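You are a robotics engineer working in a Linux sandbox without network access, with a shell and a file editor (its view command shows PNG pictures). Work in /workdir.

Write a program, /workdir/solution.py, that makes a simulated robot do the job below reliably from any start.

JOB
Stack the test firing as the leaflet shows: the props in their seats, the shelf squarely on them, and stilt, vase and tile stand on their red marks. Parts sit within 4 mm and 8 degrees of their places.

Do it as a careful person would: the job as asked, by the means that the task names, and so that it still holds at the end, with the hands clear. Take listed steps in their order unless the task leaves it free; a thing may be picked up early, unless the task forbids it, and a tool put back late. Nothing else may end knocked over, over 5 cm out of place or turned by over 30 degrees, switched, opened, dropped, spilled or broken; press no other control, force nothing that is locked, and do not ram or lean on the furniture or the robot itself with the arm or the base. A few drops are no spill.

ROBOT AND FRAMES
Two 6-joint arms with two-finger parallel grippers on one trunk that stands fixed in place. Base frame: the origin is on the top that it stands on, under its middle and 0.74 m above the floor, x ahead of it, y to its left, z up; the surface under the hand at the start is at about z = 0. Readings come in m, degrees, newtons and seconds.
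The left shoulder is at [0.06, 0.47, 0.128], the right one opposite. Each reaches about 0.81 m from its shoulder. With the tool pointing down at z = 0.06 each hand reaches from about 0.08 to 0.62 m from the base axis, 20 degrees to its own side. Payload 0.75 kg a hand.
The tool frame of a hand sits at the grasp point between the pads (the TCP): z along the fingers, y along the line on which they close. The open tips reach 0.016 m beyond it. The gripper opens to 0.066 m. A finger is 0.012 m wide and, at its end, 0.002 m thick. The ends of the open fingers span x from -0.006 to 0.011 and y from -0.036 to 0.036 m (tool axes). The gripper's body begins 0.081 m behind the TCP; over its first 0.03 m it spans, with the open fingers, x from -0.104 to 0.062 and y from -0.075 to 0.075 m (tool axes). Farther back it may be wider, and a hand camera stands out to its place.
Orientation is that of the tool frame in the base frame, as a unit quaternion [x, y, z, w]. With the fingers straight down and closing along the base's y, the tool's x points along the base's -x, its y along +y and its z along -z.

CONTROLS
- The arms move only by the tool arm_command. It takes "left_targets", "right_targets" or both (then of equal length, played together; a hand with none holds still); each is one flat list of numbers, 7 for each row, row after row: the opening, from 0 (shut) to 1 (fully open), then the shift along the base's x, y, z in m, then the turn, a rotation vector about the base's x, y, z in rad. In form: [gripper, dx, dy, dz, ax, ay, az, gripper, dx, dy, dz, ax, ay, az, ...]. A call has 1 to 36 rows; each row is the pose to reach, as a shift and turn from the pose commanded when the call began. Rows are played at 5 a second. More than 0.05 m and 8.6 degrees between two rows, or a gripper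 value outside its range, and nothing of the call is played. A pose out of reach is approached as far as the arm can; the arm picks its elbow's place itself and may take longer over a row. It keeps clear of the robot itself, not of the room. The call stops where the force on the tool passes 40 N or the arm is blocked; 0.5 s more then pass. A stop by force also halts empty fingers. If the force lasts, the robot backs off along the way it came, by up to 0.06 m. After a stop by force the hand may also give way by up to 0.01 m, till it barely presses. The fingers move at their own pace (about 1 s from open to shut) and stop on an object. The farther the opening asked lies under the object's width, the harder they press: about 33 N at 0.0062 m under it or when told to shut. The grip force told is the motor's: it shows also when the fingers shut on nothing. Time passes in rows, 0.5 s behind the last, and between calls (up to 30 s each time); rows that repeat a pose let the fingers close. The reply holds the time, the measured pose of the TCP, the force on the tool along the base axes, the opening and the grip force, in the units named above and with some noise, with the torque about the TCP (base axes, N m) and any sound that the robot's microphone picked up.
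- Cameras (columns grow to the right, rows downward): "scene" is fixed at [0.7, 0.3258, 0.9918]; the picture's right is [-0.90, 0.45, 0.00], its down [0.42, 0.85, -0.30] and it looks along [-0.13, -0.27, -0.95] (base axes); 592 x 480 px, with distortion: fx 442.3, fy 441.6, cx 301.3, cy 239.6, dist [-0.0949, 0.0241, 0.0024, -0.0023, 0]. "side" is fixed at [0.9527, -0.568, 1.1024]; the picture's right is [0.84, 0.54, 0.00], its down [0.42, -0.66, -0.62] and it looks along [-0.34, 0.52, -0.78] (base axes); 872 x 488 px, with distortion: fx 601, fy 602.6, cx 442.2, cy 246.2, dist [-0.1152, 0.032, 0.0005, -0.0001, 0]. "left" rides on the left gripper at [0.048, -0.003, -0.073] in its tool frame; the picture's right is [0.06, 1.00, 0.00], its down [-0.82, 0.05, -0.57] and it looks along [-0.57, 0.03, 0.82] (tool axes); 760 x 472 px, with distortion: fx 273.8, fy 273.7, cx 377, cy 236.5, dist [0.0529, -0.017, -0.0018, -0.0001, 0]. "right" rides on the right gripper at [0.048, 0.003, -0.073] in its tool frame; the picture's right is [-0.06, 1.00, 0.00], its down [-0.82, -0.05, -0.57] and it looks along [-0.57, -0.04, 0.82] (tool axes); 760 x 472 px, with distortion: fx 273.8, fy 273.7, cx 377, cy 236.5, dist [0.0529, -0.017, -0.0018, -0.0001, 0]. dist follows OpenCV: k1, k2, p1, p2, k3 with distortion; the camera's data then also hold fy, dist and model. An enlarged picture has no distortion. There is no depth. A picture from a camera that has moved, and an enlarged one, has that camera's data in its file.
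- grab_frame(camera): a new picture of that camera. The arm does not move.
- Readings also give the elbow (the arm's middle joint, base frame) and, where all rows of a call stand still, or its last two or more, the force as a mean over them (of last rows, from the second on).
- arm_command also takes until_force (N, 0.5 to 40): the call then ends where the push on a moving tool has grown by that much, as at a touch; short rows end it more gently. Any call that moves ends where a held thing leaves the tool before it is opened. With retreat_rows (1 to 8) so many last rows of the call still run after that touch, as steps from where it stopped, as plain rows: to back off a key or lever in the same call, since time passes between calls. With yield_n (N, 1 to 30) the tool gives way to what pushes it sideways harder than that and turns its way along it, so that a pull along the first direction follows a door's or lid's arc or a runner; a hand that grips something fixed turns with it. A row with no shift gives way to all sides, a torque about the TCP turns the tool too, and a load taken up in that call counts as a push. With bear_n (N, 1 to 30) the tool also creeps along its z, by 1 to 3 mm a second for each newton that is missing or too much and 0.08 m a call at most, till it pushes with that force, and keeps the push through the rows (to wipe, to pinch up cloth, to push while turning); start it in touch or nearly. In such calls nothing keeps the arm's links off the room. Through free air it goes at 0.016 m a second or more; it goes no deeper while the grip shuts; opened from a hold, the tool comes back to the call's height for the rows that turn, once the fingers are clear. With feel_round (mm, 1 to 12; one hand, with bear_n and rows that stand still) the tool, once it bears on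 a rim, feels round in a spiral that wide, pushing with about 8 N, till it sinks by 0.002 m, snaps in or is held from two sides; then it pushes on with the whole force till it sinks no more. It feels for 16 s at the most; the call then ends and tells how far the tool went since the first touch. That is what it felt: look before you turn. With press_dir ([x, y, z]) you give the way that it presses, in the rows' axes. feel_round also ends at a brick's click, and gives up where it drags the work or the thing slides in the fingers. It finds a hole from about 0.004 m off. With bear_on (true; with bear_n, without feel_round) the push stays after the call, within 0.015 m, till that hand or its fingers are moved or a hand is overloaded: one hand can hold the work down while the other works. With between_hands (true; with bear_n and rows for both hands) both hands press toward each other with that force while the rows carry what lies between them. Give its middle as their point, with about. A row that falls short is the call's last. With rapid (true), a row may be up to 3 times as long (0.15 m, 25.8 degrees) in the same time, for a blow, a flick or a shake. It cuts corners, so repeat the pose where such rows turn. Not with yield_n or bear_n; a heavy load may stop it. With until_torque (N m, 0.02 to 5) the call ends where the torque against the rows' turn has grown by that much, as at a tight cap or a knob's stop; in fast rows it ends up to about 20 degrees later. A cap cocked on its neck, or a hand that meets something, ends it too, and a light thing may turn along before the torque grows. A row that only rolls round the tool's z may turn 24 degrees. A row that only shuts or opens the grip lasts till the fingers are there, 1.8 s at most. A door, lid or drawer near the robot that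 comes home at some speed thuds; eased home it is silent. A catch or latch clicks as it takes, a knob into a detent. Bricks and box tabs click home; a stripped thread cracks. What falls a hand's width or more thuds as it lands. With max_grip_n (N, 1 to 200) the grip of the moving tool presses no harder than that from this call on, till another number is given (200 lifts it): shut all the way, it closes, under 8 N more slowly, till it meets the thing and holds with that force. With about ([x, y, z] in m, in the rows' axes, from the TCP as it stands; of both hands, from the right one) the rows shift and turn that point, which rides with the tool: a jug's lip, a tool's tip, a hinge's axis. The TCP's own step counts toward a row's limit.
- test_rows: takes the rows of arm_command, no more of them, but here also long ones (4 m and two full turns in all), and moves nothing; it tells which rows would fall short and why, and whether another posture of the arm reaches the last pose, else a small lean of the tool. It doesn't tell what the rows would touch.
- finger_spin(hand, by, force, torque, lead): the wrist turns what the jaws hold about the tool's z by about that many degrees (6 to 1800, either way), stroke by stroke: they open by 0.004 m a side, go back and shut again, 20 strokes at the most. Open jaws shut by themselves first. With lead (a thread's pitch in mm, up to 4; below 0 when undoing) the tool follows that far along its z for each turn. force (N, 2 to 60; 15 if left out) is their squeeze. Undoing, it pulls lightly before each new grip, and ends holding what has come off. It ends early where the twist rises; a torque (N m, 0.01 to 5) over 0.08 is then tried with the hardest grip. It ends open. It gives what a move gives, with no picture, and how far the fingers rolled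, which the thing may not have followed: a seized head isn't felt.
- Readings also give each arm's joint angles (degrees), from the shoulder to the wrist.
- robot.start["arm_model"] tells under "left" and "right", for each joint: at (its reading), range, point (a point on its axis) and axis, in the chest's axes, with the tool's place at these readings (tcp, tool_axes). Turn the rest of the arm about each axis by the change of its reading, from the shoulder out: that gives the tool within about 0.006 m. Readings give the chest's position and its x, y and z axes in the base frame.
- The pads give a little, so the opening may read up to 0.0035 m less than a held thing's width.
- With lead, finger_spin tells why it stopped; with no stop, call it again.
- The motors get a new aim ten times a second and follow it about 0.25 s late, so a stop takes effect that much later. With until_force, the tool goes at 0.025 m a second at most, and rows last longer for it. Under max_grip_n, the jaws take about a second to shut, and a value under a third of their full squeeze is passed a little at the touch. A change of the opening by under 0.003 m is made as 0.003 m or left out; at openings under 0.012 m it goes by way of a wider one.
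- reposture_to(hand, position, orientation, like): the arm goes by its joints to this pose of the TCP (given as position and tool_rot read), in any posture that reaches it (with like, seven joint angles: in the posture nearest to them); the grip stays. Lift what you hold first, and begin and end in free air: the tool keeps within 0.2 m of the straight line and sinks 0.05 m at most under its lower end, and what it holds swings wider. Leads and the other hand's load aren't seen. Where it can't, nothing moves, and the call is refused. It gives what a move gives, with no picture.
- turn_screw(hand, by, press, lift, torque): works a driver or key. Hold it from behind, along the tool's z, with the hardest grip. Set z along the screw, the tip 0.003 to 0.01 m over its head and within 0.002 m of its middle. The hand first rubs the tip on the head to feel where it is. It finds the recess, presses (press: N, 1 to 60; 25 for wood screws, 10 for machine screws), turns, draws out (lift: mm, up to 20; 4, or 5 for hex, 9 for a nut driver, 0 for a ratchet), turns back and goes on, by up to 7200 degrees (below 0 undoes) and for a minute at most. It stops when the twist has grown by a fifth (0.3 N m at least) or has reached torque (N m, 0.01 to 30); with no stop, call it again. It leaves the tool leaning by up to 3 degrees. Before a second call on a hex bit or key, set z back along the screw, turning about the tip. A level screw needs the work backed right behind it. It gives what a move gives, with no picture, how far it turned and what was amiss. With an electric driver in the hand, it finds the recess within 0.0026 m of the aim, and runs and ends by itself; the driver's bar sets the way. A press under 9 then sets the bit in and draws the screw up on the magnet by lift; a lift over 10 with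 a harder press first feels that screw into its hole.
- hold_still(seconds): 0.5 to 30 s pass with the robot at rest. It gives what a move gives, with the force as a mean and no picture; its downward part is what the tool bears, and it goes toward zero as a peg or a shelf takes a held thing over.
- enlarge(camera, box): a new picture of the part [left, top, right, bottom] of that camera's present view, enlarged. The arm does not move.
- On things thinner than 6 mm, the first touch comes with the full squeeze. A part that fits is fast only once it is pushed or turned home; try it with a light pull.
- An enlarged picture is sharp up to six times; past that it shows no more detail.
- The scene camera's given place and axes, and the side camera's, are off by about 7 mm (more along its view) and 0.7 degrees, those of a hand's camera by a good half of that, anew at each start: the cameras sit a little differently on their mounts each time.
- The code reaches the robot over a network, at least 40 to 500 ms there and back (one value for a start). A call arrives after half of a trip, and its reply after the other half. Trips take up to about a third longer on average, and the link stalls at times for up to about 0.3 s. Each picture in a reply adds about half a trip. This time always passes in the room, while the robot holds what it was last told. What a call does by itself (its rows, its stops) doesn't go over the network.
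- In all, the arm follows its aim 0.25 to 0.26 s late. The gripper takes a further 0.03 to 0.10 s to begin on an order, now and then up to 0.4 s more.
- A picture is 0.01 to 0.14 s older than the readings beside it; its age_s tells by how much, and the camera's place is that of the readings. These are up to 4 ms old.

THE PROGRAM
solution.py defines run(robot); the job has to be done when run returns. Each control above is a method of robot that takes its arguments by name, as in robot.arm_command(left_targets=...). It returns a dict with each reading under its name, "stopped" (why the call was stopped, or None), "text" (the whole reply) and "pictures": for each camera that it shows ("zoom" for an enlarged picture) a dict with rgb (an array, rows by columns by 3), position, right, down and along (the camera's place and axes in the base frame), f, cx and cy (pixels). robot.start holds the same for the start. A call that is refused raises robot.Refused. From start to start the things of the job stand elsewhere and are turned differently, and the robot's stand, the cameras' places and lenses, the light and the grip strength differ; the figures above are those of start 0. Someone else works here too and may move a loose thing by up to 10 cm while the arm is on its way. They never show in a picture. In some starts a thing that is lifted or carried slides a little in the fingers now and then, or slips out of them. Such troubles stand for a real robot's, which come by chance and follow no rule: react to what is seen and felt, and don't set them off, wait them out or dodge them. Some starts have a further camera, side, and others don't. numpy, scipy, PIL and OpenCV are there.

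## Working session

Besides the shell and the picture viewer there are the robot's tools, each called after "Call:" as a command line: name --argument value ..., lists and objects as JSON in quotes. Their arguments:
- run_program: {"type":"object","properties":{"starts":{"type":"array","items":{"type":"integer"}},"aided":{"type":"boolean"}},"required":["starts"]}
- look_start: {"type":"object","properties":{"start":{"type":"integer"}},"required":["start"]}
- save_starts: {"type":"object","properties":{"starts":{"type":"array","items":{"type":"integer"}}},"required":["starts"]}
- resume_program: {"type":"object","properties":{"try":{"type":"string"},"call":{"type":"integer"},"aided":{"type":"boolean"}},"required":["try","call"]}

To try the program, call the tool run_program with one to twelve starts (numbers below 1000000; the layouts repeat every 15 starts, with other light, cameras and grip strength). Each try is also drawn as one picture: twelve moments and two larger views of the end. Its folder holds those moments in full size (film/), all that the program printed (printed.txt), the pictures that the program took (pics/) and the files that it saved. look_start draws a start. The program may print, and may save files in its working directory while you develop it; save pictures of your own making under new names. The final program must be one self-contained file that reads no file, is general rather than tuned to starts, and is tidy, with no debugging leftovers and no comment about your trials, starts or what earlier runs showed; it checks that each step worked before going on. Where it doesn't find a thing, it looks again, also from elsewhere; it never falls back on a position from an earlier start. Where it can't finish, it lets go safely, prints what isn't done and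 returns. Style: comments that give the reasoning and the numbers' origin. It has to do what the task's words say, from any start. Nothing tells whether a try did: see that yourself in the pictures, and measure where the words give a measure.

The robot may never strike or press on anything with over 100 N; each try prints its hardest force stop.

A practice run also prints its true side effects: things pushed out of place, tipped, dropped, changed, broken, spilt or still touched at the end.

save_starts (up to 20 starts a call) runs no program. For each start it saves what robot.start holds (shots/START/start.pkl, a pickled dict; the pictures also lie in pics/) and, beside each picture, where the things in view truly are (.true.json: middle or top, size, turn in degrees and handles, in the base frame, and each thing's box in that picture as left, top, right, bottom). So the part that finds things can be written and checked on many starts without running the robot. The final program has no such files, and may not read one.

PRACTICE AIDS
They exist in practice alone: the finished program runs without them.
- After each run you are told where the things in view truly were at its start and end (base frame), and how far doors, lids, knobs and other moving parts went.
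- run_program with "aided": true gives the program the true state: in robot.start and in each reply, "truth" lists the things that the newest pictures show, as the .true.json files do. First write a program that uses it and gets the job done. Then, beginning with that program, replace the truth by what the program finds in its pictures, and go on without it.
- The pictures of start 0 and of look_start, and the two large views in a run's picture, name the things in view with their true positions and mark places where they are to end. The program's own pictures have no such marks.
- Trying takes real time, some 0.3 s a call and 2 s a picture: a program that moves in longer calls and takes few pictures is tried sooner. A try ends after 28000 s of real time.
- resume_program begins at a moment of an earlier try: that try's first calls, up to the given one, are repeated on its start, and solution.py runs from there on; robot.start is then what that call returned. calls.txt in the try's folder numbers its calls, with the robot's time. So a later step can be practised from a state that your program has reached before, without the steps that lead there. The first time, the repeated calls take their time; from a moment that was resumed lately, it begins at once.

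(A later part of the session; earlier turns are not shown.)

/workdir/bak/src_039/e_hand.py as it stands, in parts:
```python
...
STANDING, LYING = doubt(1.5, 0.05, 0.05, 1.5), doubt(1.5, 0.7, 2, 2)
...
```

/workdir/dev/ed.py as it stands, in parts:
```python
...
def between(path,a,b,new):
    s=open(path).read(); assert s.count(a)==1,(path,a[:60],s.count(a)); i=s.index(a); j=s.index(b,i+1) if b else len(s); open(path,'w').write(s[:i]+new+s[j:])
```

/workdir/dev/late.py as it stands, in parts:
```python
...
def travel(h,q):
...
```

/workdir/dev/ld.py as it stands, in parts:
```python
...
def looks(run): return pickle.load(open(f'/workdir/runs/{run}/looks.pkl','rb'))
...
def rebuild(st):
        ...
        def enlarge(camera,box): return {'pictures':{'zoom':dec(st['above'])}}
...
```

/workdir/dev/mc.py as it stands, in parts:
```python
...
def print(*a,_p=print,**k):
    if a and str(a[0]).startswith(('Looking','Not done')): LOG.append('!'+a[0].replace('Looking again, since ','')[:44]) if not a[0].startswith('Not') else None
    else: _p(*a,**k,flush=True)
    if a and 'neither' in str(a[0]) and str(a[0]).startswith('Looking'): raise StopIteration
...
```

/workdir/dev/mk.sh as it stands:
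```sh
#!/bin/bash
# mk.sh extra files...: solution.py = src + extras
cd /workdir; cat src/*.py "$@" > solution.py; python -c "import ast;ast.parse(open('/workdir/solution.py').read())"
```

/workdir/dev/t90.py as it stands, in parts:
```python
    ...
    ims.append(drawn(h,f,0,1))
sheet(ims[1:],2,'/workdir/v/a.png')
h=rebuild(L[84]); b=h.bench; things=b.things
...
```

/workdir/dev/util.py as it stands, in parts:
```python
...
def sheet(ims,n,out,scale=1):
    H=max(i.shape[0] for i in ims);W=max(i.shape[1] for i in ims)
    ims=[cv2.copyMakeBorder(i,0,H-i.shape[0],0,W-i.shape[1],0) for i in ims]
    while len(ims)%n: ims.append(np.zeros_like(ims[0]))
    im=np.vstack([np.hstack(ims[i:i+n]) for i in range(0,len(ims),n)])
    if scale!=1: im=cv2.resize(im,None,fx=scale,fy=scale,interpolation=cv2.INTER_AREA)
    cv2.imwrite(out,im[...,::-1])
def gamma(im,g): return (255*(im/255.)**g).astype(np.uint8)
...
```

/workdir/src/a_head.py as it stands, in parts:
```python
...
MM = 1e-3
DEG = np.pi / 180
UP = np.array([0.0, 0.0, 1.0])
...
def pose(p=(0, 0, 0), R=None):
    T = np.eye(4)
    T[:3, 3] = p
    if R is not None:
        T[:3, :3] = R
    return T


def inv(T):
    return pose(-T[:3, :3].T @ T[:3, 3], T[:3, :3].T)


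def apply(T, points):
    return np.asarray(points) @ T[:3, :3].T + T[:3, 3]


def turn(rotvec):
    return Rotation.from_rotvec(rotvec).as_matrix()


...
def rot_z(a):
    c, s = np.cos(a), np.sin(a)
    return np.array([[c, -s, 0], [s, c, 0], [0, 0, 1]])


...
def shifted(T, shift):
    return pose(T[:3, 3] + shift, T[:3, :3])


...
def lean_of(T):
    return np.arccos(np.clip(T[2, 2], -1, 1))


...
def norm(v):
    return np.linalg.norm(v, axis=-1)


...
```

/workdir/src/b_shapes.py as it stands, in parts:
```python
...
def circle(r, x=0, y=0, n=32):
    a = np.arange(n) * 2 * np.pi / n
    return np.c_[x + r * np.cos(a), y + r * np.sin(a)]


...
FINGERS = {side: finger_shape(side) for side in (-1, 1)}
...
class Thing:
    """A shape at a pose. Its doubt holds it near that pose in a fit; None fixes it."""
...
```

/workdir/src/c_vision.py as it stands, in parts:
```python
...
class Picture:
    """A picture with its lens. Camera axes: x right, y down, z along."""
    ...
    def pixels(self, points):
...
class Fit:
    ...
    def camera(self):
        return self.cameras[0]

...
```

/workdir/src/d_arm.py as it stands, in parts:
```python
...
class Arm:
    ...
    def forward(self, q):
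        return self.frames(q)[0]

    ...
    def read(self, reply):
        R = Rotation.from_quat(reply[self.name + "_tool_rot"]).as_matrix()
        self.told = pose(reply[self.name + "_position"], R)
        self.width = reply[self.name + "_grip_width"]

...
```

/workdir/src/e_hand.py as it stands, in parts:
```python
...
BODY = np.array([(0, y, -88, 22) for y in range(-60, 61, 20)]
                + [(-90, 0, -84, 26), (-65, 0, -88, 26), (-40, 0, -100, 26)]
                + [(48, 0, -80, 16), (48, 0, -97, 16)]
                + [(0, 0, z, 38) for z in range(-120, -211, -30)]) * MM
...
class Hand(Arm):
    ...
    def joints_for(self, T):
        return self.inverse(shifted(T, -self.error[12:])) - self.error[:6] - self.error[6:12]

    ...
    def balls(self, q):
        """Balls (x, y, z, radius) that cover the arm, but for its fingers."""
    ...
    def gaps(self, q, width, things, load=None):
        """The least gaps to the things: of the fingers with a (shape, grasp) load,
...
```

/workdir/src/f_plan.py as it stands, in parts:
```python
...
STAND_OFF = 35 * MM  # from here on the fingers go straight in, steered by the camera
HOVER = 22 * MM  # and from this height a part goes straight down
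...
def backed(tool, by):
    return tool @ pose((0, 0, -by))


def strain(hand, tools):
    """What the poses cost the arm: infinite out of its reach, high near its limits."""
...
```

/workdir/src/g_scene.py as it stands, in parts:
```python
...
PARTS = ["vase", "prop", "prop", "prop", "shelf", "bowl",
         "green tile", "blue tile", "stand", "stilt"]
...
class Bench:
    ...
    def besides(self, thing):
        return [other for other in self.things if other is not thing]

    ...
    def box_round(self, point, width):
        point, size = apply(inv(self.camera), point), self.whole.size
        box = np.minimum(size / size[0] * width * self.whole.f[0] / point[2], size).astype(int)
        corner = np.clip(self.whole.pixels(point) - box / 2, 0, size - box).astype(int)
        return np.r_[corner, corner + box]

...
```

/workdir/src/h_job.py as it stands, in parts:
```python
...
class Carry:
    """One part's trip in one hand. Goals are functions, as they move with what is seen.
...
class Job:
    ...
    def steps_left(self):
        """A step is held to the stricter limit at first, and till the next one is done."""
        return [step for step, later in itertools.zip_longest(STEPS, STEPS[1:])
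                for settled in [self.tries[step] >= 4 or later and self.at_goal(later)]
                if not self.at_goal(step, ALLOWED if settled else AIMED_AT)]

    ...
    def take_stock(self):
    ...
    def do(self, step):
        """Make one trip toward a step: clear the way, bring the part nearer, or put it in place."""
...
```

View /workdir/v/b.png

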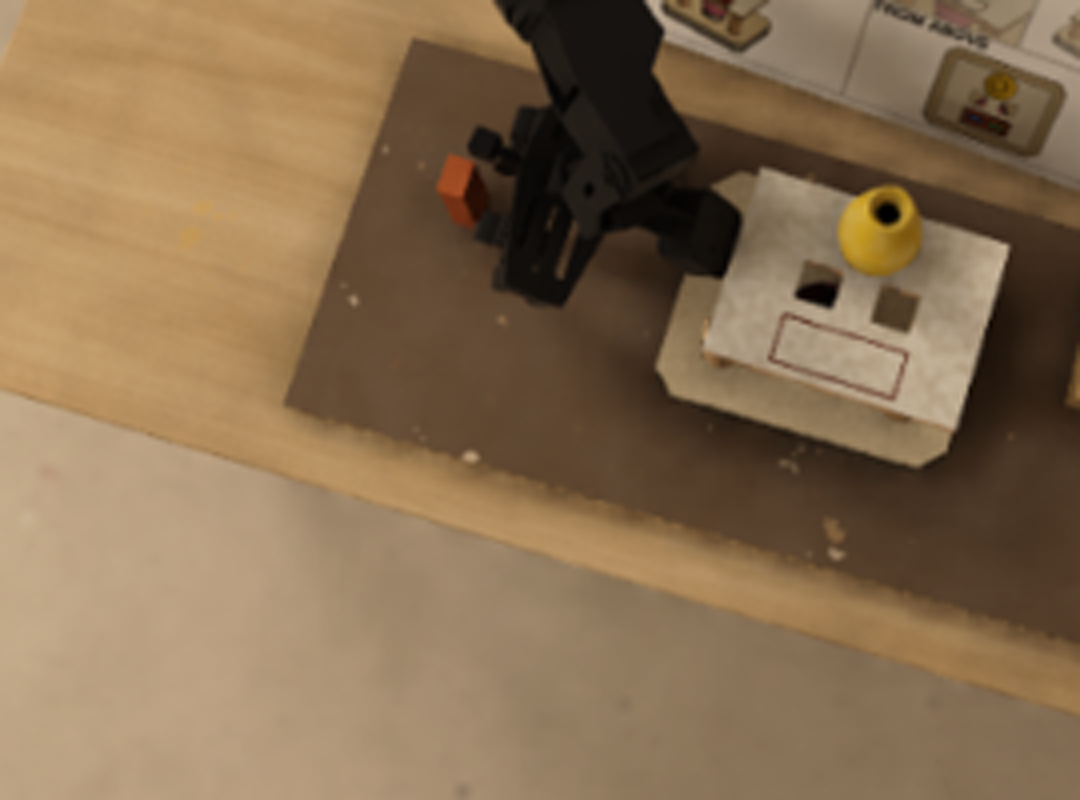

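```bash
cd /workdir; grep -l "BODY\|balls" dev/*.py | tr '\n' ' '; echo; ls runs | awk -F_ '{print $1}' | uniq -c | tr '\n' ';'; echo; grep -n -A6 "^BODY" bak/src_0040/*.py bak/src_035/*.py | cut -c1-170; cat > dev/body.py <<'EOF'
# development only: profile pictures of the gripper's body
def run(robot):
    job=Job(robot); b=job.bench; job.take_stock(); out=[]
    for h in job.hands:
        p=np.array((0.47,0.36,0.30)) if h.name=='left' else np.array((0.47,-0.2,0.30))
        sight=p-b.camera[:3,3]; sight/=norm(sight)
        z=p-h.shoulder; z[2]=-0.3*norm(z[:2]); z-=sight*(z@sight); z/=norm(z)
        p=p+0.08*z
        for roll in (0,90,180,270):
            y=sight; R=np.c_[np.cross(y,z),y,z]@rot_z(roll*DEG); T=pose(p,R); q=h.joints_for(T)
            print(h.name,roll,(q/DEG).round(),strain(h,[T]),h.gaps(q,h.width,b.things))
            if strain(h,[T])==np.inf: continue
            try: h.travel(q)
            except Trouble as t: print(t); continue
            mid=apply(h.tool,(0,0,-0.08)); box=b.box_round(mid,0.34)
            out.append(dict(hand=h.name,roll=roll,tool=h.tool,width=h.width,camera=b.camera,pic=robot.enlarge(camera='scene',box=box.tolist())['pictures']['zoom'],balls=h.balls(h.q)))
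        h.travel(h.home)
    pickle.dump(out,open('body.pkl','wb'))
EOF
head -8 dev/truth.py; dev/mk.sh dev/truth.py dev/body.py
```

```text
dev/t90.py 
      1 002;      1 003;      1 004;      1 005;      1 006;      2 007;      2 008;      1 009;      3 010;     12 011;      2 012;      2 013;      1 014;      2 015;      1 016;      1 017;      1 018;      1 019;      1 020;      1 021;      1 022;      1 023;      1 024;      3 025;      1 026;      2 028;      2 029;      8 030;      2 031;      6 032;      4 033;      6 034;      6 035;      4 036;     12 037;      6 038;     12 039;      8 040;      6 041;     12 042;     12 043;     12 044;      6 045;     12 046;     12 047;      6 048;      3 049;      6 050;
bak/src_0040/e_hand.py:12:BODY = np.array([(0, y, -88, 22) for y in range(-60, 61, 20)]
bak/src_0040/e_hand.py-13-                + [(-90, 0, -84, 26), (-65, 0, -88, 26), (-40, 0, -100, 26)]
bak/src_0040/e_hand.py-14-                + [(48, 0, -80, 16), (48, 0, -97, 16)]
bak/src_0040/e_hand.py-15-                + [(0, 0, z, 38) for z in range(-120, -211, -30)]) * MM
bak/src_0040/e_hand.py-16-# The links are bars of some 22 mm radius; the rest is for the doubt in their places.
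bak/src_0040/e_hand.py-17-LINK_RADIUS = 27 * MM
bak/src_0040/e_hand.py-18-ROOM = 15 * MM  # the gap kept on the way; rows cut corners by less than this
--
bak/src_035/e_hand.py:13:BODY = np.array([(0, y, -88, 22) for y in range(-60, 61, 20)]
bak/src_035/e_hand.py-14-                + [(-90, 0, -84, 26), (-65, 0, -88, 26), (-40, 0, -100, 26)]
bak/src_035/e_hand.py-15-                + [(48, 0, -80, 16), (48, 0, -97, 16)]
bak/src_035/e_hand.py-16-                + [(0, 0, z, 38) for z in range(-120, -211, -30)]) * MM
bak/src_035/e_hand.py-17-# The links are bars of some 22 mm radius; the rest is for the doubt in their places.
bak/src_035/e_hand.py-18-LINK_RADIUS = 27 * MM
bak/src_035/e_hand.py-19-# The gaps kept on the way by the fingers and by the arm, and what will do at need.
import pickle,time
np.set_printoptions(precision=2,suppress=True,linewidth=170)
U=np.r_[[MM]*3,[DEG]*3]
NAMES={'kiln prop':'prop','crown stilt':'stilt','glazed tea bowl':'bowl','slotted kiln shelf':'shelf','glazed bud vase':'vase','tile stand':'stand','dipped test tile':'tile','test firing leaflet':'leaflet','kiln floor slab':'slab','kiln ware board':'board'}
def truth_list(r):
    t=r.get('truth'); return t['things'] if isinstance(t,dict) else t
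def truth_things(r):
    W=[Thing('table',pose())]; tiles=['blue tile','green tile']
```

```bash
cd /workdir; export OMP_NUM_THREADS=1; cat > dev/t91.py <<'EOF'
exec(open('/workdir/dev/ld.py').read())
L=looks('050_start84')
for name in ('left','right'):
    st=[s for s in L if s['hand']==name][1]; h=rebuild(st); b=h.bench
    for p in ([(0.47,0.36,0.30),(0.5,0.45,0.3),(0.55,0.5,0.28)] if name=='left' else [(0.47,-0.2,0.30),(0.5,-0.1,0.3),(0.5,-0.2,0.3)]):
        p=np.array(p)
        sight=p-b.camera[:3,3]; sight/=norm(sight)
        z=p-h.shoulder; z[2]=-0.3*norm(z[:2]); z-=sight*(z@sight); z/=norm(z)
        p=p+0.08*z
        for roll in (0,90,180,270):
            y=sight; R=np.c_[np.cross(y,z),y,z]@rot_z(roll*DEG); T=pose(p,R); q=h.joints_for(T)
            print(h.name,p,roll,(q/DEG).round(),strain(h,[T]),h.gaps(q,h.width,b.things))
EOF
python dev/t91.py
```

```text
left [0.54 0.34 0.27] 0 [ 16.  -7. 115. -31.   2. 108.] inf [0.03 0.03]
left [0.54 0.34 0.27] 90 [ 16.  -7. 115. -31.   2.  18.] inf [0.03 0.03]
left [0.54 0.34 0.27] 180 [ 16.  -7. 115. -31.   2. -72.] inf [0.03 0.03]
left [0.54 0.34 0.27] 270 [  16.   -7.  115.  -31.    2. -162.] inf [0.03 0.03]
left [0.58 0.45 0.28] 0 [   3.   -4.  114.  176.    2. -110.] inf [0.03 0.03]
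left [0.58 0.45 0.28] 90 [  3.  -4. 114. 176.   2. 160.] inf [0.03 0.03]
left [0.58 0.45 0.28] 180 [  3.  -4. 114. 176.   2.  70.] inf [0.03 0.03]
left [0.58 0.45 0.28] 270 [  3.  -4. 114. 176.   2. -20.] inf [0.03 0.03]
left [0.63 0.5  0.27] 0 [ -5.   6. 107. 161.  12. -99.] inf [0.03 0.03]
left [0.63 0.5  0.27] 90 [ -5.   6. 107. 161.  12. 171.] inf [0.03 0.03]
left [0.63 0.5  0.27] 180 [ -5.   6. 107. 161.  12.  81.] inf [0.03 0.03]
left [0.63 0.5  0.27] 270 [ -5.   6. 107. 161.  12.  -9.] inf [0.03 0.03]
right [ 0.53 -0.16  0.27] 0 [ 33.   7.  97.  -9.  15. -85.] inf [0.03 0.03]
right [ 0.53 -0.16  0.27] 90 [33.  7. 97. -9. 15.  5.] inf [0.03 0.03]
right [ 0.53 -0.16  0.27] 180 [33.  7. 97. -9. 15. 95.] inf [0.03 0.03]
right [ 0.53 -0.16  0.27] 270 [  33.    7.   97.   -9.   15. -175.] inf [0.03 0.03]
right [ 0.56 -0.05  0.27] 0 [ 39.  22.  76.  -1.  15. -86.] inf [0.03 0.03]
right [ 0.56 -0.05  0.27] 90 [39. 22. 76. -1. 15.  4.] inf [0.03 0.03]
right [ 0.56 -0.05  0.27] 180 [39. 22. 76. -1. 15. 94.] inf [0.03 0.03]
right [ 0.56 -0.05  0.27] 270 [  39.   22.   76.   -1.   15. -176.] inf [0.03 0.03]
right [ 0.56 -0.16  0.27] 0 [ 31.  11.  91.  -9.  14. -87.] inf [0.03 0.03]
right [ 0.56 -0.16  0.27] 90 [31. 11. 91. -9. 14.  3.] inf [0.03 0.03]
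right [ 0.56 -0.16  0.27] 180 [31. 11. 91. -9. 14. 93.] inf [0.03 0.03]
right [ 0.56 -0.16  0.27] 270 [  31.   11.   91.   -9.   14. -177.] inf [0.03 0.03]
```

```bash
cd /workdir; export OMP_NUM_THREADS=1; cat > dev/body.py <<'EOF'
# development only: profile pictures of the gripper's body
def body_poses(h,b):
    p0=np.array((0.5,0.4,0.30)) if h.name=='left' else np.array((0.48,-0.2,0.30))
    sight=p0-b.camera[:3,3]; sight/=norm(sight); z0=p0-h.shoulder; z0-=sight*(z0@sight); z0/=norm(z0)
    for roll in (0,90,180,270):
        for a in (40,-40,55,-55,70,-70):
            z=turn(sight*a*DEG)@z0; T=pose(p0+0.08*z,np.c_[np.cross(sight,z),sight,z]@rot_z(roll*DEG))
            if strain(h,[T])<0.5 and h.gaps(h.joints_for(T),h.width,b.things).min()>0.029: yield roll,T; break
def run(robot):
    job=Job(robot); b=job.bench; job.take_stock(); out=[]
    for h in job.hands:
        for roll,T in body_poses(h,b):
            try: h.travel(h.joints_for(T))
            except Trouble as t: print(t); continue
            mid=apply(h.tool,(0,0,-0.1)); box=b.box_round(mid,0.36)
            out.append(dict(hand=h.name,roll=roll,tool=h.tool,width=h.width,camera=b.camera,pic=robot.enlarge(camera='scene',box=box.tolist())['pictures']['zoom'],balls=h.balls(h.q)))
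        h.travel(h.home)
    pickle.dump(out,open('body.pkl','wb'))
EOF
cat > dev/t91.py <<'EOF'
exec(open('/workdir/dev/ld.py').read()); exec(open('/workdir/dev/body.py').read())
L=looks('050_start84')
for name in ('left','right'):
    st=[s for s in L if s['hand']==name][1]; h=rebuild(st); b=h.bench
    for roll,T in body_poses(h,b): print(name,roll,T[:3,3],(h.joints_for(T)/DEG).round())
EOF
python dev/t91.py; dev/mk.sh dev/truth.py dev/body.py
```

```text
left 0 [0.56 0.36 0.27] [  2.  -1. 106.  68.  30.   1.]
left 90 [0.56 0.36 0.27] [  2.  -1. 106.  68.  30. -89.]
left 180 [0.56 0.45 0.31] [  23.    9.  106. -106.   69.    4.]
left 270 [0.56 0.36 0.27] [  2.  -1. 106.  68.  30.  91.]
right 0 [ 0.56 -0.22  0.29] [ 44.  17.  88. -86.  62.  -9.]
right 90 [ 0.56 -0.22  0.29] [ 44.  17.  88. -86.  62.  81.]
right 180 [ 0.51 -0.13  0.27] [23. 13. 88. 66. 47. 20.]
right 270 [ 0.56 -0.22  0.29] [ 44.  17.  88. -86.  62. -99.]
```

Call:
run_program --starts '[61]' --aided true

```text
start 61: the program ran to its end; ended at 160 s after 54 calls; force stops 0; side effects: none; picture: runs/051_start61/film.png
truly, at the start (base frame, m): kiln prop middle [0.54, -0.205, 0.044], turned 90.0 degrees; kiln prop middle [0.528, -0.143, 0.044], turned 90.0 degrees; kiln prop middle [0.54, -0.081, 0.044], turned 90.0 degrees; crown stilt middle [0.54, 0.25, 0.019], turned 90.0 degrees; glazed tea bowl middle [0.54, 0.345, 0.03], turned 90.0 degrees; slotted kiln shelf middle [0.4, 0.325, 0.047], turned 90.0 degrees; glazed bud vase middle [0.385, -0.2, 0.047], turned 90.0 degrees; tile stand middle [0.457, -0.11, 0.021], turned 90.0 degrees; dipped test tile middle [0.37, -0.06, 0.042], turned 90.0 degrees; dipped test tile middle [0.37, -0.12, 0.042], turned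 90.0 degrees; test firing leaflet middle [0.19, 0.134, 0.133], turned 88.0 degrees; kiln floor slab middle [0.435, 0.09, 0.027], turned 90.0 degrees; kiln ware board middle [0.455, 0.09, 0.021], turned 90.0 degrees
truly, at the end (base frame, m): kiln prop middle [0.54, -0.205, 0.044], turned 90.0 degrees; kiln prop middle [0.528, -0.143, 0.044], turned 90.0 degrees; kiln prop middle [0.54, -0.081, 0.044], turned 90.0 degrees; crown stilt middle [0.54, 0.25, 0.019], turned 90.0 degrees; glazed tea bowl middle [0.54, 0.345, 0.03], turned 90.0 degrees; slotted kiln shelf middle [0.4, 0.325, 0.047], turned 90.0 degrees; glazed bud vase middle [0.385, -0.2, 0.047], turned 90.0 degrees; tile stand middle [0.457, -0.11, 0.021], turned 90.0 degrees; dipped test tile middle [0.37, -0.06, 0.042], turned 90.0 degrees; dipped test tile middle [0.37, -0.12, 0.042], turned 90.0 degrees
```

```bash
cd /workdir; export OMP_NUM_THREADS=1; cat > dev/t92.py <<'EOF'
exec(open('/workdir/dev/ld.py').read()); ims=[]
O=pickle.load(open('/workdir/runs/051_start61/body.pkl','rb')); sel=[int(a) for a in sys.argv[1:]]
for k,o in enumerate(O):
    if sel and k not in sel: continue
    P=Picture(o['pic']); sc=1.3 if len(sel) in (1,2,3,4) else 0.66; im=cv2.resize(gamma(P.rgb,0.55),None,fx=sc,fy=sc,interpolation=cv2.INTER_CUBIC); C=inv(o['camera'])
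    def px(p): return tuple(np.rint((P.pixels(apply(C,p))+0.5)*sc).astype(int).tolist())
    for x,y,z,r in np.r_[np.c_[apply(o['tool'],BODY[:,:3]),BODY[:,3]],o['balls'][-16:]]:
        cv2.circle(im,px((x,y,z)),int(r*P.f[0]/apply(C,(x,y,z))[2]*sc),(255,0,0),1,cv2.LINE_AA)
    for side,s in FINGERS.items():
        for p in apply(o['tool'],s.points+(0,side*o['width']/2,0)): cv2.circle(im,px(p),2,(0,255,0),-1)
    ax=0 if o['roll'] in (0,180) else 1
    for u in range(-120,121,20):
        for z in range(-220,21,20):
            p=np.zeros(3); p[ax]=u; p[2]=z; cv2.circle(im,px(apply(o['tool'],p*MM)),2 if u%100==0 or z%100==0 else 1,(0,255,255) if u%100==0 or z%100==0 else (255,255,0),-1)
    cv2.putText(im,f"{k} {o['hand']} {o['roll']}",(5,20),0,0.6,(255,255,255),2); ims.append(im)
sheet(ims,2 if sel else 4,'/workdir/v/a.png')
EOF
python dev/t92.py
```

```text
(no output)
```

View /workdir/v/a.png

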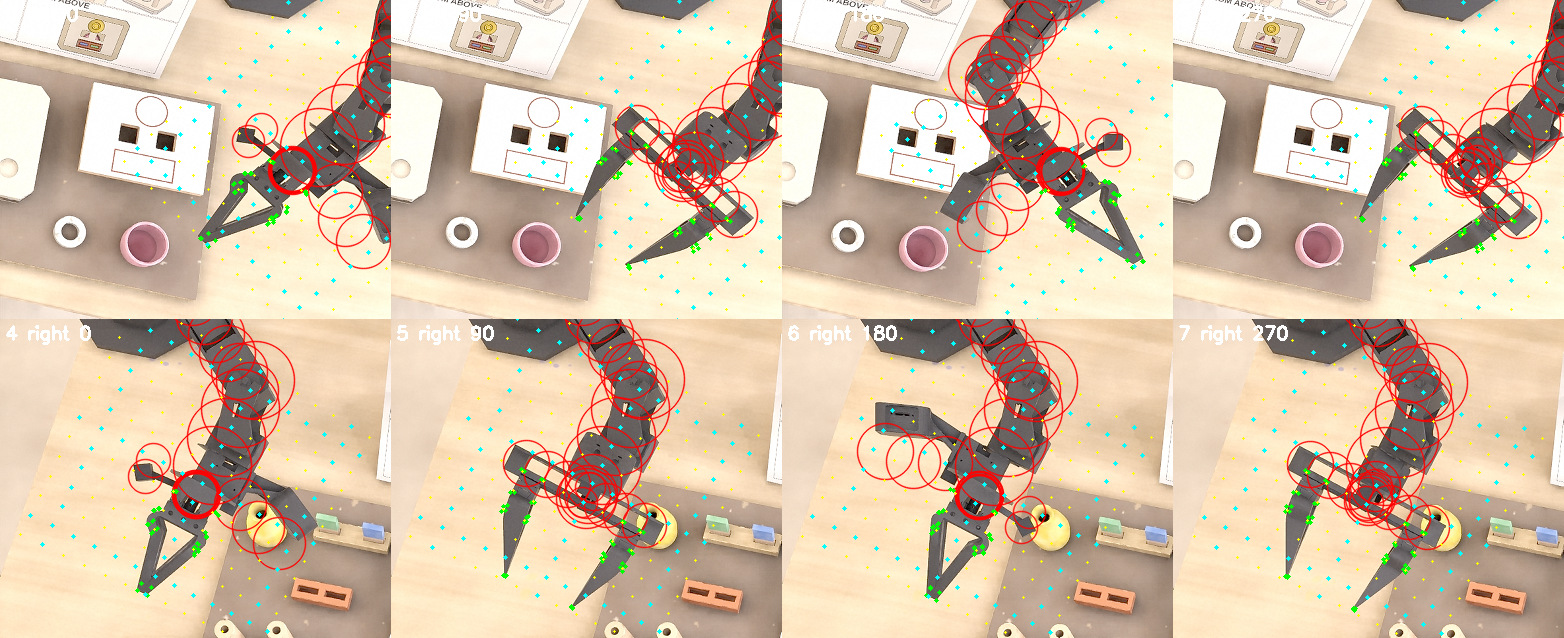

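```bash
cd /workdir; export OMP_NUM_THREADS=1; cat > dev/t93.py <<'EOF'
exec(open('/workdir/dev/ld.py').read()); ims=[]
O=pickle.load(open('/workdir/runs/051_start61/body.pkl','rb')); S=3
for a in sys.argv[1:]:
    k,off=(list(map(int,a.split(':')))+[0])[:2]
    o=O[k]; P=Picture(o['pic']); C=inv(o['camera'])@o['tool']; ax=0 if o['roll'] in (0,180) else 1
    u0,z0=(-150,-235) if ax==0 else (-125,-235)
    u,z=np.meshgrid(np.arange(u0,u0+250,1/S),np.arange(z0,25,1/S)); p=np.zeros(u.shape+(3,)); p[...,ax]=u; p[...,2]=z; p[...,1-ax]=off
    im=cv2.remap(gamma(P.rgb,0.7),P.pixels(apply(C,p*MM)).astype(np.float32),None,cv2.INTER_CUBIC)
    for g in range(-240,141,20):
        c=(0,160,255) if g%100==0 else (120,200,255)
        cv2.line(im,((g-u0)*S,0),((g-u0)*S,999),c,1); cv2.line(im,(0,(g-z0)*S),(999,(g-z0)*S),c,1)
        cv2.putText(im,str(g),((g-u0)*S+2,12),0,0.4,(0,0,200),1); cv2.putText(im,str(g),(2,(g-z0)*S-2),0,0.4,(0,0,200),1)
    for b in BODY/MM: cv2.circle(im,(int((b[ax]-u0)*S),int((b[2]-z0)*S)),int(b[3]*S),(255,0,0),1,cv2.LINE_AA)
    for side,s in FINGERS.items():
        for q in (s.points+(0,side*o['width']/2,0))/MM: cv2.circle(im,(int((q[ax]-u0)*S),int((q[2]-z0)*S)),2,(0,255,0),-1)
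    ims.append(im)
sheet(ims,2,'/workdir/v/a.png')
EOF
python dev/t93.py 2 6 5:-90 7:-90
```

```text
(no output)
```

View /workdir/v/a.png

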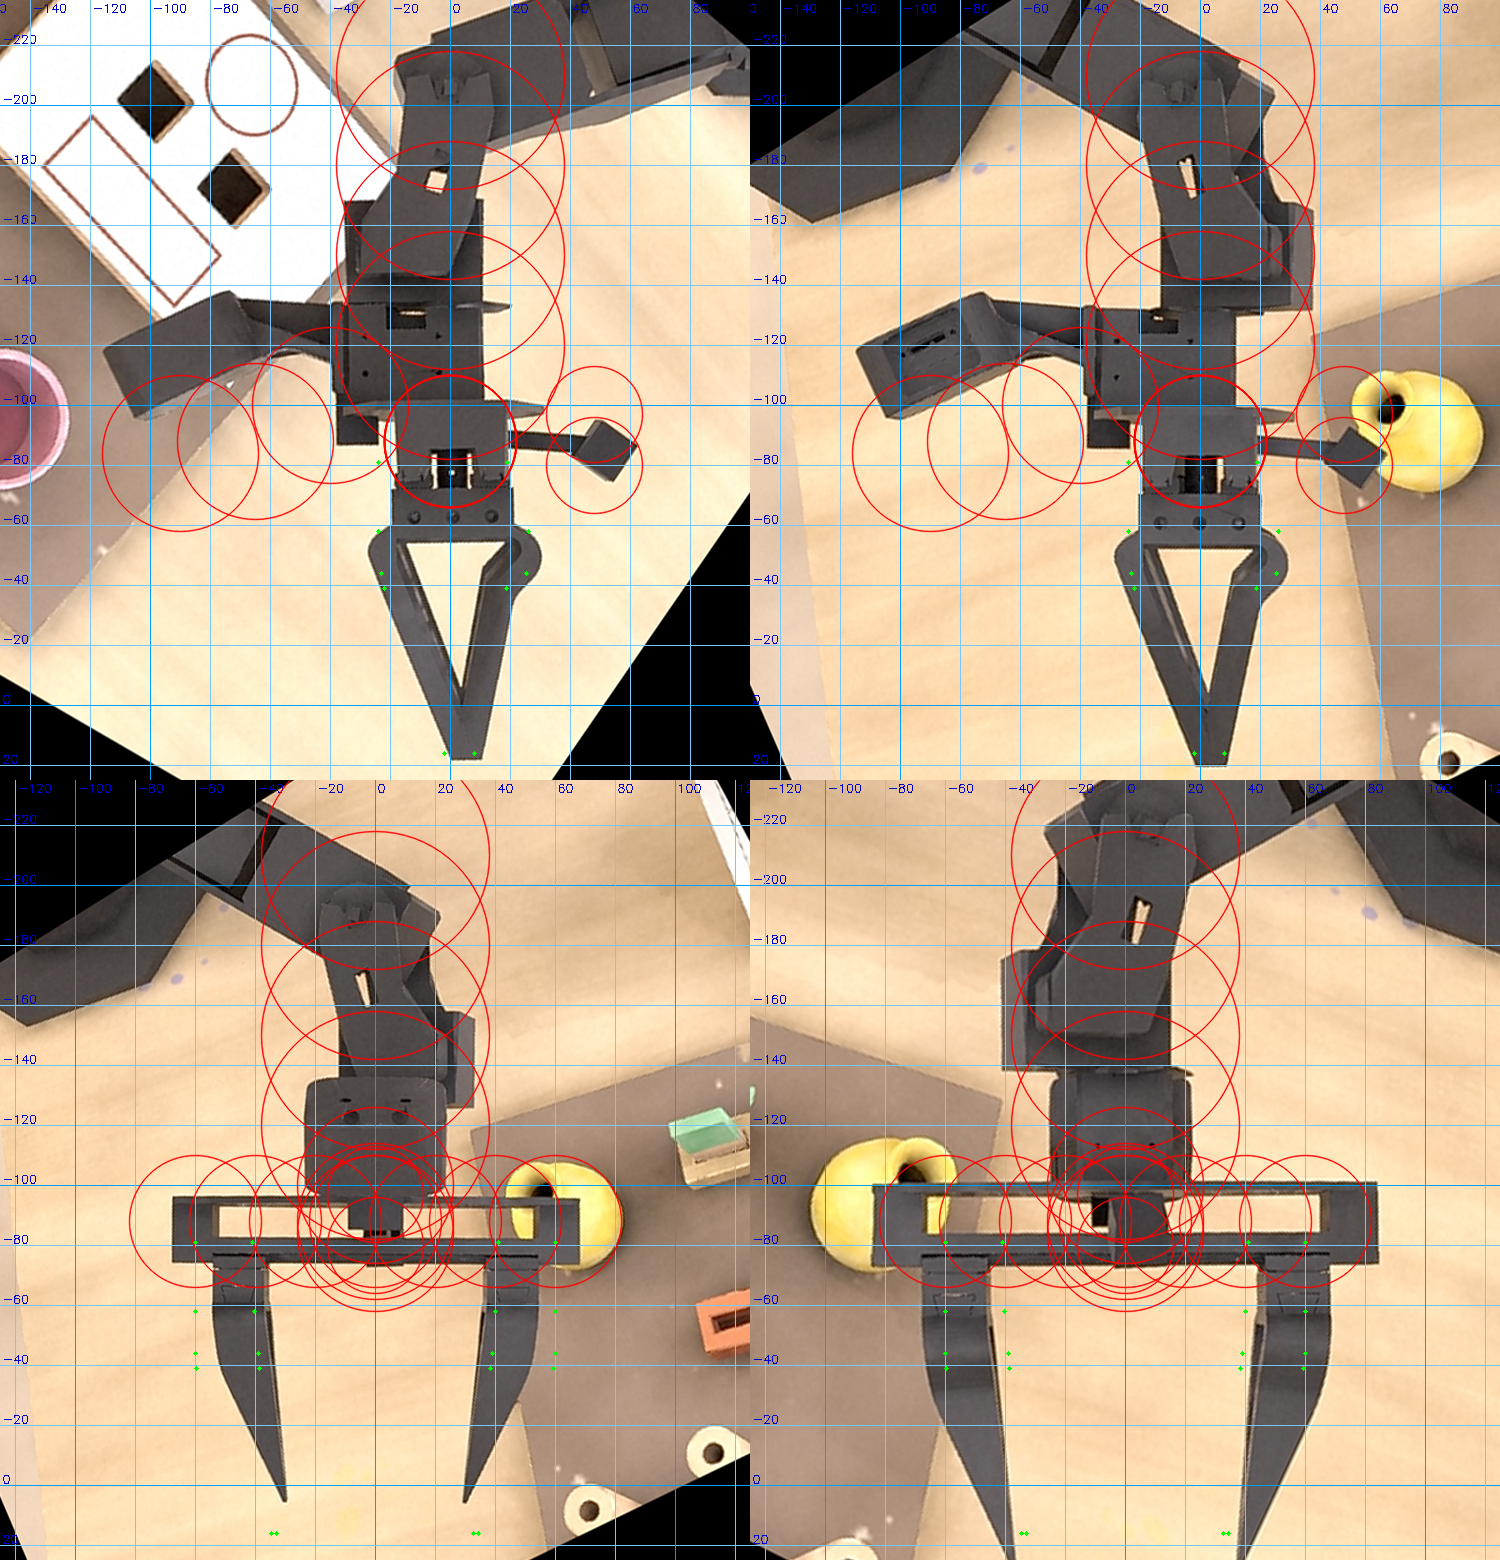

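```bash
cd /workdir; export OMP_NUM_THREADS=1; cat > dev/t94.py <<'EOF'
# the plans of whole recorded runs, with their least gaps
exec(open('/workdir/dev/ld.py').read())
def job_at(run,k,L,S):
    hs=[rebuild([s for s in L if s['hand']==n][2]) for n in ('left','right')]; b=hs[0].bench; hs[1].bench=b
    b.things=[Thing(n,T.copy(),(STANDING if lean_of(T)<3*DEG else LYING) if n in PARTS else None) for n,T in S[k]['after']]
    j=Job.__new__(Job); j.bench,j.hands,j.tries,j.unprepared=b,hs,collections.Counter(),[]
    for h in hs: h.held=None; h.told=h.forward(h.home)
    return j
class Got(Exception): pass
def _run(c,goal,proper=None): raise Got(c.trip,goal())
Carry.run=_run
def plan(j):
    step=next(iter(j.steps_left()),None)
    if not step: return None
    t0=time.process_time()
    try: j.do(step)
    except Trouble as t: return f'{step.name}: {t}'
    except Got as g:
        trip,goal=g.args; h=trip.hand; others=j.bench.besides(trip.thing); gs=[]
        for T in (trip.thing.T@trip.take,goal@trip.put):
            tool=T@trip.grip.T; gs.append(np.min([h.gaps(h.joints_for(X),trip.grip.opening,others) for X in (tool,backed(tool,STAND_OFF),shifted(tool,HOVER*UP))],0)/MM)
        return f"{trip.thing.name[:5]:5} {h.name[0]} {trip.cost:4.1f} t{trip.grip.key[2]:4} k{trip.grip.key[1]} arm {gs[0][1]:4.1f} {gs[1][1]:4.1f} to {(goal[:3,3]/MM).round()} {time.process_time()-t0:.0f}s"
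if __name__=='__main__':
  for a in sys.argv[1:]:
    run,*ks=a.split(':'); L=looks(run); S=pickle.load(open(f'/workdir/runs/{run}/scenes.pkl','rb'))
    for k in map(int,ks) if ks else range(len(S)): print(run,k,plan(job_at(run,k,L,S)),flush=True)
EOF
time python dev/t94.py 046_start99 046_start100 046_start106 > /tmp/p_old.txt 2>&1
cat > /tmp/e4.py <<'EOF'
import sys; sys.path.insert(0,'/workdir/dev')
from ed import *
E='/workdir/src/e_hand.py'; F='/workdir/src/f_plan.py'
between(E,'# Balls round the gripper','# The links are bars','''# Balls round the gripper's body (x, y, z, radius in tool axes), measured in pictures of its
# profile: the fingers' rail and its ends, the motor, the box behind it, camera and wrist.
BODY = np.array([(0, y, -88, 23) for y in range(-50, 51, 20)]
                + [(x, y, -88, 17) for x in (-10, 10) for y in (-67, 67)]
                + [(-30, 0, -104, 26), (-40, 0, -124, 25)]
                + [(x, y, z, 21) for x, z in ((-77, -121), (-99, -111)) for y in (-11, 11)]
                + [(33, 0, -92, 14), (52, 0, -85, 16)]
                + [(0, 0, z, 38) for z in range(-120, -211, -30)]) * MM
''')
EOF
cat dev/ed.py; python /tmp/e4.py; sed -n 8,24p src/e_hand.py; python dev/t94.py 046_start99 046_start100 046_start106 > /tmp/p_new.txt 2>&1; paste -d'\n' /tmp/p_old.txt /tmp/p_new.txt; python dev/t93.py 2 6 5 7
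```

```text
def sub(path,a,b):
    s=open(path).read(); assert s.count(a)==1,(path,a[:60],s.count(a)); open(path,'w').write(s.replace(a,b))
def between(path,a,b,new):
    s=open(path).read(); assert s.count(a)==1,(path,a[:60],s.count(a)); i=s.index(a); j=s.index(b,i+1) if b else len(s); open(path,'w').write(s[:i]+new+s[j:])
SLACK_DOUBT, SLACK_MEMORY, SLACK_FLOOR = 0.35 * DEG, 60 * DEG, 0.06 * DEG
BASE_DOUBT = np.array([15, 15, 3]) * MM
FIRST_DOUBT = np.diag(np.r_[OFFSET_DOUBT, [SLACK_DOUBT] * 6, BASE_DOUBT] ** 2)
# Balls round the gripper's body (x, y, z, radius in tool axes), measured in pictures of its
# profile: the fingers' rail and its ends, the motor, the box behind it, camera and wrist.
BODY = np.array([(0, y, -88, 23) for y in range(-50, 51, 20)]
                + [(x, y, -88, 17) for x in (-10, 10) for y in (-67, 67)]
                + [(-30, 0, -104, 26), (-40, 0, -124, 25)]
                + [(x, y, z, 21) for x, z in ((-77, -121), (-99, -111)) for y in (-11, 11)]
                + [(33, 0, -92, 14), (52, 0, -85, 16)]
                + [(0, 0, z, 38) for z in range(-120, -211, -30)]) * MM
# The links are bars of some 22 mm radius; the rest is for the doubt in their places.
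LINK_RADIUS = 27 * MM
# The gaps kept on the way by the fingers and by the arm, and what will do at need.
# The first allows for a load that has slid down.
ROOMS = np.array([(22, 15), (15, 15), (15, 8), (12, 2), (6, 0), (3, 0), (0, 0)]) * MM
# Someone may move a part unseen, so the fingers travel above the tallest one:
046_start99 0 stilt l  2.4 t   0 k1 arm 30.0 30.0 to [451.  93.  42.] 2s
046_start99 0 stilt l  2.4 t   0 k1 arm 30.0 30.0 to [451.  93.  42.] 2s
046_start99 1 stilt l  2.3 t   0 k1 arm 30.0 30.0 to [451.  93.  42.] 2s
046_start99 1 stilt l  2.3 t   0 k1 arm 30.0 30.0 to [451.  93.  42.] 2s
046_start99 2 bowl  l  0.0 t   0 k0 arm 30.0 30.0 to [451.  93.  56.] 0s
046_start99 2 bowl  l  0.0 t   0 k0 arm 30.0 30.0 to [451.  93.  56.] 0s
046_start99 3 prop  r  0.3 t  20 k0 arm 30.0 30.0 to [376.  14.  42.] 5s
046_start99 3 prop  r  0.3 t  20 k0 arm 30.0 30.0 to [376.  14.  42.] 4s
046_start99 4 prop  r  0.3 t  20 k0 arm 30.0 30.0 to [376.  14.  42.] 5s
046_start99 4 prop  r  0.3 t  20 k0 arm 30.0 30.0 to [376.  14.  42.] 4s
046_start99 5 prop  l  0.1 t  10 k0 arm 30.0 30.0 to [474. 155.  38.] 3s
046_start99 5 prop  l  0.1 t  10 k0 arm 30.0 30.0 to [474. 155.  38.] 2s
046_start99 6 prop  r  0.5 t  30 k0 arm 30.0 30.0 to [386.  92.  38.] 0s
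046_start99 6 prop  r  0.5 t  30 k0 arm 30.0 30.0 to [386.  92.  38.] 0s
046_start99 7 prop  r  0.5 t  30 k0 arm 30.0 30.0 to [476.  31.  38.] 0s
046_start99 7 prop  r  0.5 t  30 k0 arm 30.0 30.0 to [476.  31.  38.] 0s
046_start99 8 shelf l  0.0 t   0 k1 arm 30.0 30.0 to [433.  92. 102.] 0s
046_start99 8 shelf l  0.0 t   0 k1 arm 30.0 30.0 to [433.  92. 102.] 0s
046_start99 9 vase  r  0.8 t  40 k0 arm 30.0 30.0 to [396.  92. 112.] 0s
046_start99 9 vase  r  0.8 t  40 k0 arm 30.0 30.0 to [396.  92. 112.] 0s
046_start99 10 stand r  4.5 t  50 k0 arm 19.0 30.0 to [473.  93. 112.] 1s
046_start99 10 stand r  4.5 t  50 k0 arm 19.1 30.0 to [473.  93. 112.] 1s
046_start99 11 green l  2.9 t  30 k0 arm 17.7 30.0 to [473. 111. 117.] 0s
046_start99 11 green l  2.9 t  30 k0 arm 17.5 30.0 to [473. 111. 117.] 0s
046_start99 12 blue  r  2.0 t  60 k0 arm 27.5 30.0 to [473.  75. 117.] 0s
046_start99 12 blue  r  2.0 t  60 k0 arm 30.0 30.0 to [473.  75. 117.] 0s
046_start99 13 None
046_start99 13 None
046_start100 0 stilt l  4.2 t  20 k5 arm 30.0 30.0 to [446.   0.  42.] 1s
046_start100 0 stilt l  4.0 t -20 k7 arm 30.0 30.0 to [446.   0.  42.] 1s
046_start100 1 bowl  l  0.3 t -20 k0 arm 16.4 30.0 to [446.   0.  56.] 0s
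046_start100 1 bowl  l  0.3 t -20 k0 arm 30.0 30.0 to [446.   0.  56.] 0s
046_start100 2 prop  r  0.0 t -10 k0 arm 30.0 30.0 to [370. -32.  42.] 4s
046_start100 2 prop  r  0.0 t -10 k0 arm 30.0 30.0 to [370. -32.  42.] 3s
046_start100 3 prop  l  0.2 t  20 k0 arm 28.2 30.0 to [470.  62.  38.] 1s
046_start100 3 prop  l  0.2 t  20 k0 arm 28.2 30.0 to [470.  62.  38.] 1s
046_start100 4 prop  r  0.1 t -10 k0 arm 30.0 30.0 to [381.   1.  38.] 0s
046_start100 4 prop  r  0.1 t -10 k0 arm 30.0 30.0 to [381.   1.  38.] 0s
046_start100 5 prop  r  0.1 t -10 k0 arm 30.0 30.0 to [469. -62.  38.] 0s
046_start100 5 prop  r  0.1 t -10 k0 arm 30.0 30.0 to [469. -62.  38.] 0s
046_start100 6 shelf l  0.7 t  30 k0 arm 30.0 15.5 to [428.   0. 102.] 0s
046_start100 6 shelf l  0.7 t  30 k0 arm 30.0 15.5 to [428.   0. 102.] 0s
046_start100 7 vase  r  0.2 t -20 k0 arm 30.0 30.0 to [391.   0. 112.] 0s
046_start100 7 vase  r  0.2 t -20 k0 arm 30.0 30.0 to [391.   0. 112.] 0s
046_start100 8 stand r  1.9 t -30 k2 arm 20.7 25.5 to [468.  -0. 112.] 0s
046_start100 8 stand r  1.9 t -30 k2 arm 30.0 25.6 to [468.  -0. 112.] 0s
046_start100 9 green r  1.0 t  40 k0 arm 30.0 30.0 to [469.  18. 117.] 0s
046_start100 9 green r  1.0 t  40 k0 arm 30.0 30.0 to [469.  18. 117.] 0s
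046_start100 10 blue  r  0.6 t -30 k2 arm 30.0 30.0 to [468. -19. 117.] 0s
046_start100 10 blue  r  0.6 t -30 k2 arm 30.0 30.0 to [468. -19. 117.] 0s
046_start100 11 None
046_start100 11 None
046_start106 0 stilt l  3.2 t -10 k5 arm 23.5 16.4 to [454. 104.  42.] 2s
046_start106 0 stilt l  3.2 t -10 k5 arm 30.0 16.4 to [454. 104.  42.] 2s
046_start106 1 bowl  l  0.0 t -10 k0 arm 30.0 17.4 to [454. 104.  56.] 0s
046_start106 1 bowl  l  0.0 t -10 k0 arm 30.0 17.4 to [454. 104.  56.] 0s
046_start106 2 prop  r  0.2 t  20 k0 arm 30.0 30.0 to [377.  27.  42.] 7s
046_start106 2 prop  r  0.2 t  20 k0 arm 30.0 30.0 to [377.  27.  42.] 6s
046_start106 3 prop  l  0.1 t -10 k0 arm 14.1 24.3 to [479. 165.  38.] 2s
046_start106 3 prop  l  0.1 t -10 k0 arm 14.1 24.3 to [479. 165.  38.] 1s
046_start106 4 prop  l  0.1 t -10 k0 arm 16.8 24.3 to [479. 165.  38.] 2s
046_start106 4 prop  l  0.1 t -10 k0 arm 16.8 24.3 to [479. 165.  38.] 1s
046_start106 5 prop  r  0.4 t  30 k0 arm 30.0 30.0 to [389. 105.  38.] 0s
046_start106 5 prop  r  0.4 t  30 k0 arm 30.0 30.0 to [389. 105.  38.] 0s
046_start106 6 prop  r  0.4 t  30 k0 arm 30.0 30.0 to [477.  41.  38.] 0s
046_start106 6 prop  r  0.4 t  30 k0 arm 30.0 30.0 to [477.  41.  38.] 0s
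046_start106 7 shelf l  0.1 t  10 k0 arm 30.0 26.1 to [436. 104. 102.] 0s
046_start106 7 shelf l  0.1 t  10 k0 arm 30.0 26.1 to [436. 104. 102.] 0s
046_start106 8 vase  r  0.8 t  40 k0 arm 30.0 30.0 to [399. 104. 112.] 0s
046_start106 8 vase  r  0.8 t  40 k0 arm 30.0 30.0 to [399. 104. 112.] 0s
046_start106 9 stand r  3.8 t  50 k1 arm 19.0 29.2 to [476. 103. 112.] 1s
046_start106 9 stand r  3.8 t  50 k1 arm 19.2 30.0 to [476. 103. 112.] 0s
046_start106 10 green r  4.5 t  70 k0 arm 14.8 15.1 to [475. 122. 117.] 1s
046_start106 10 green r  4.5 t  70 k0 arm 12.8 14.5 to [475. 122. 117.] 0s
046_start106 11 blue  r  1.8 t  60 k1 arm 25.4 30.0 to [476.  87. 117.] 1s
046_start106 11 blue  r  1.8 t  60 k1 arm 28.4 30.0 to [476.  87. 117.] 0s
046_start106 12 None
046_start106 12 None
real	0m41.700s
user	0m41.384s
sys	0m0.111s
```

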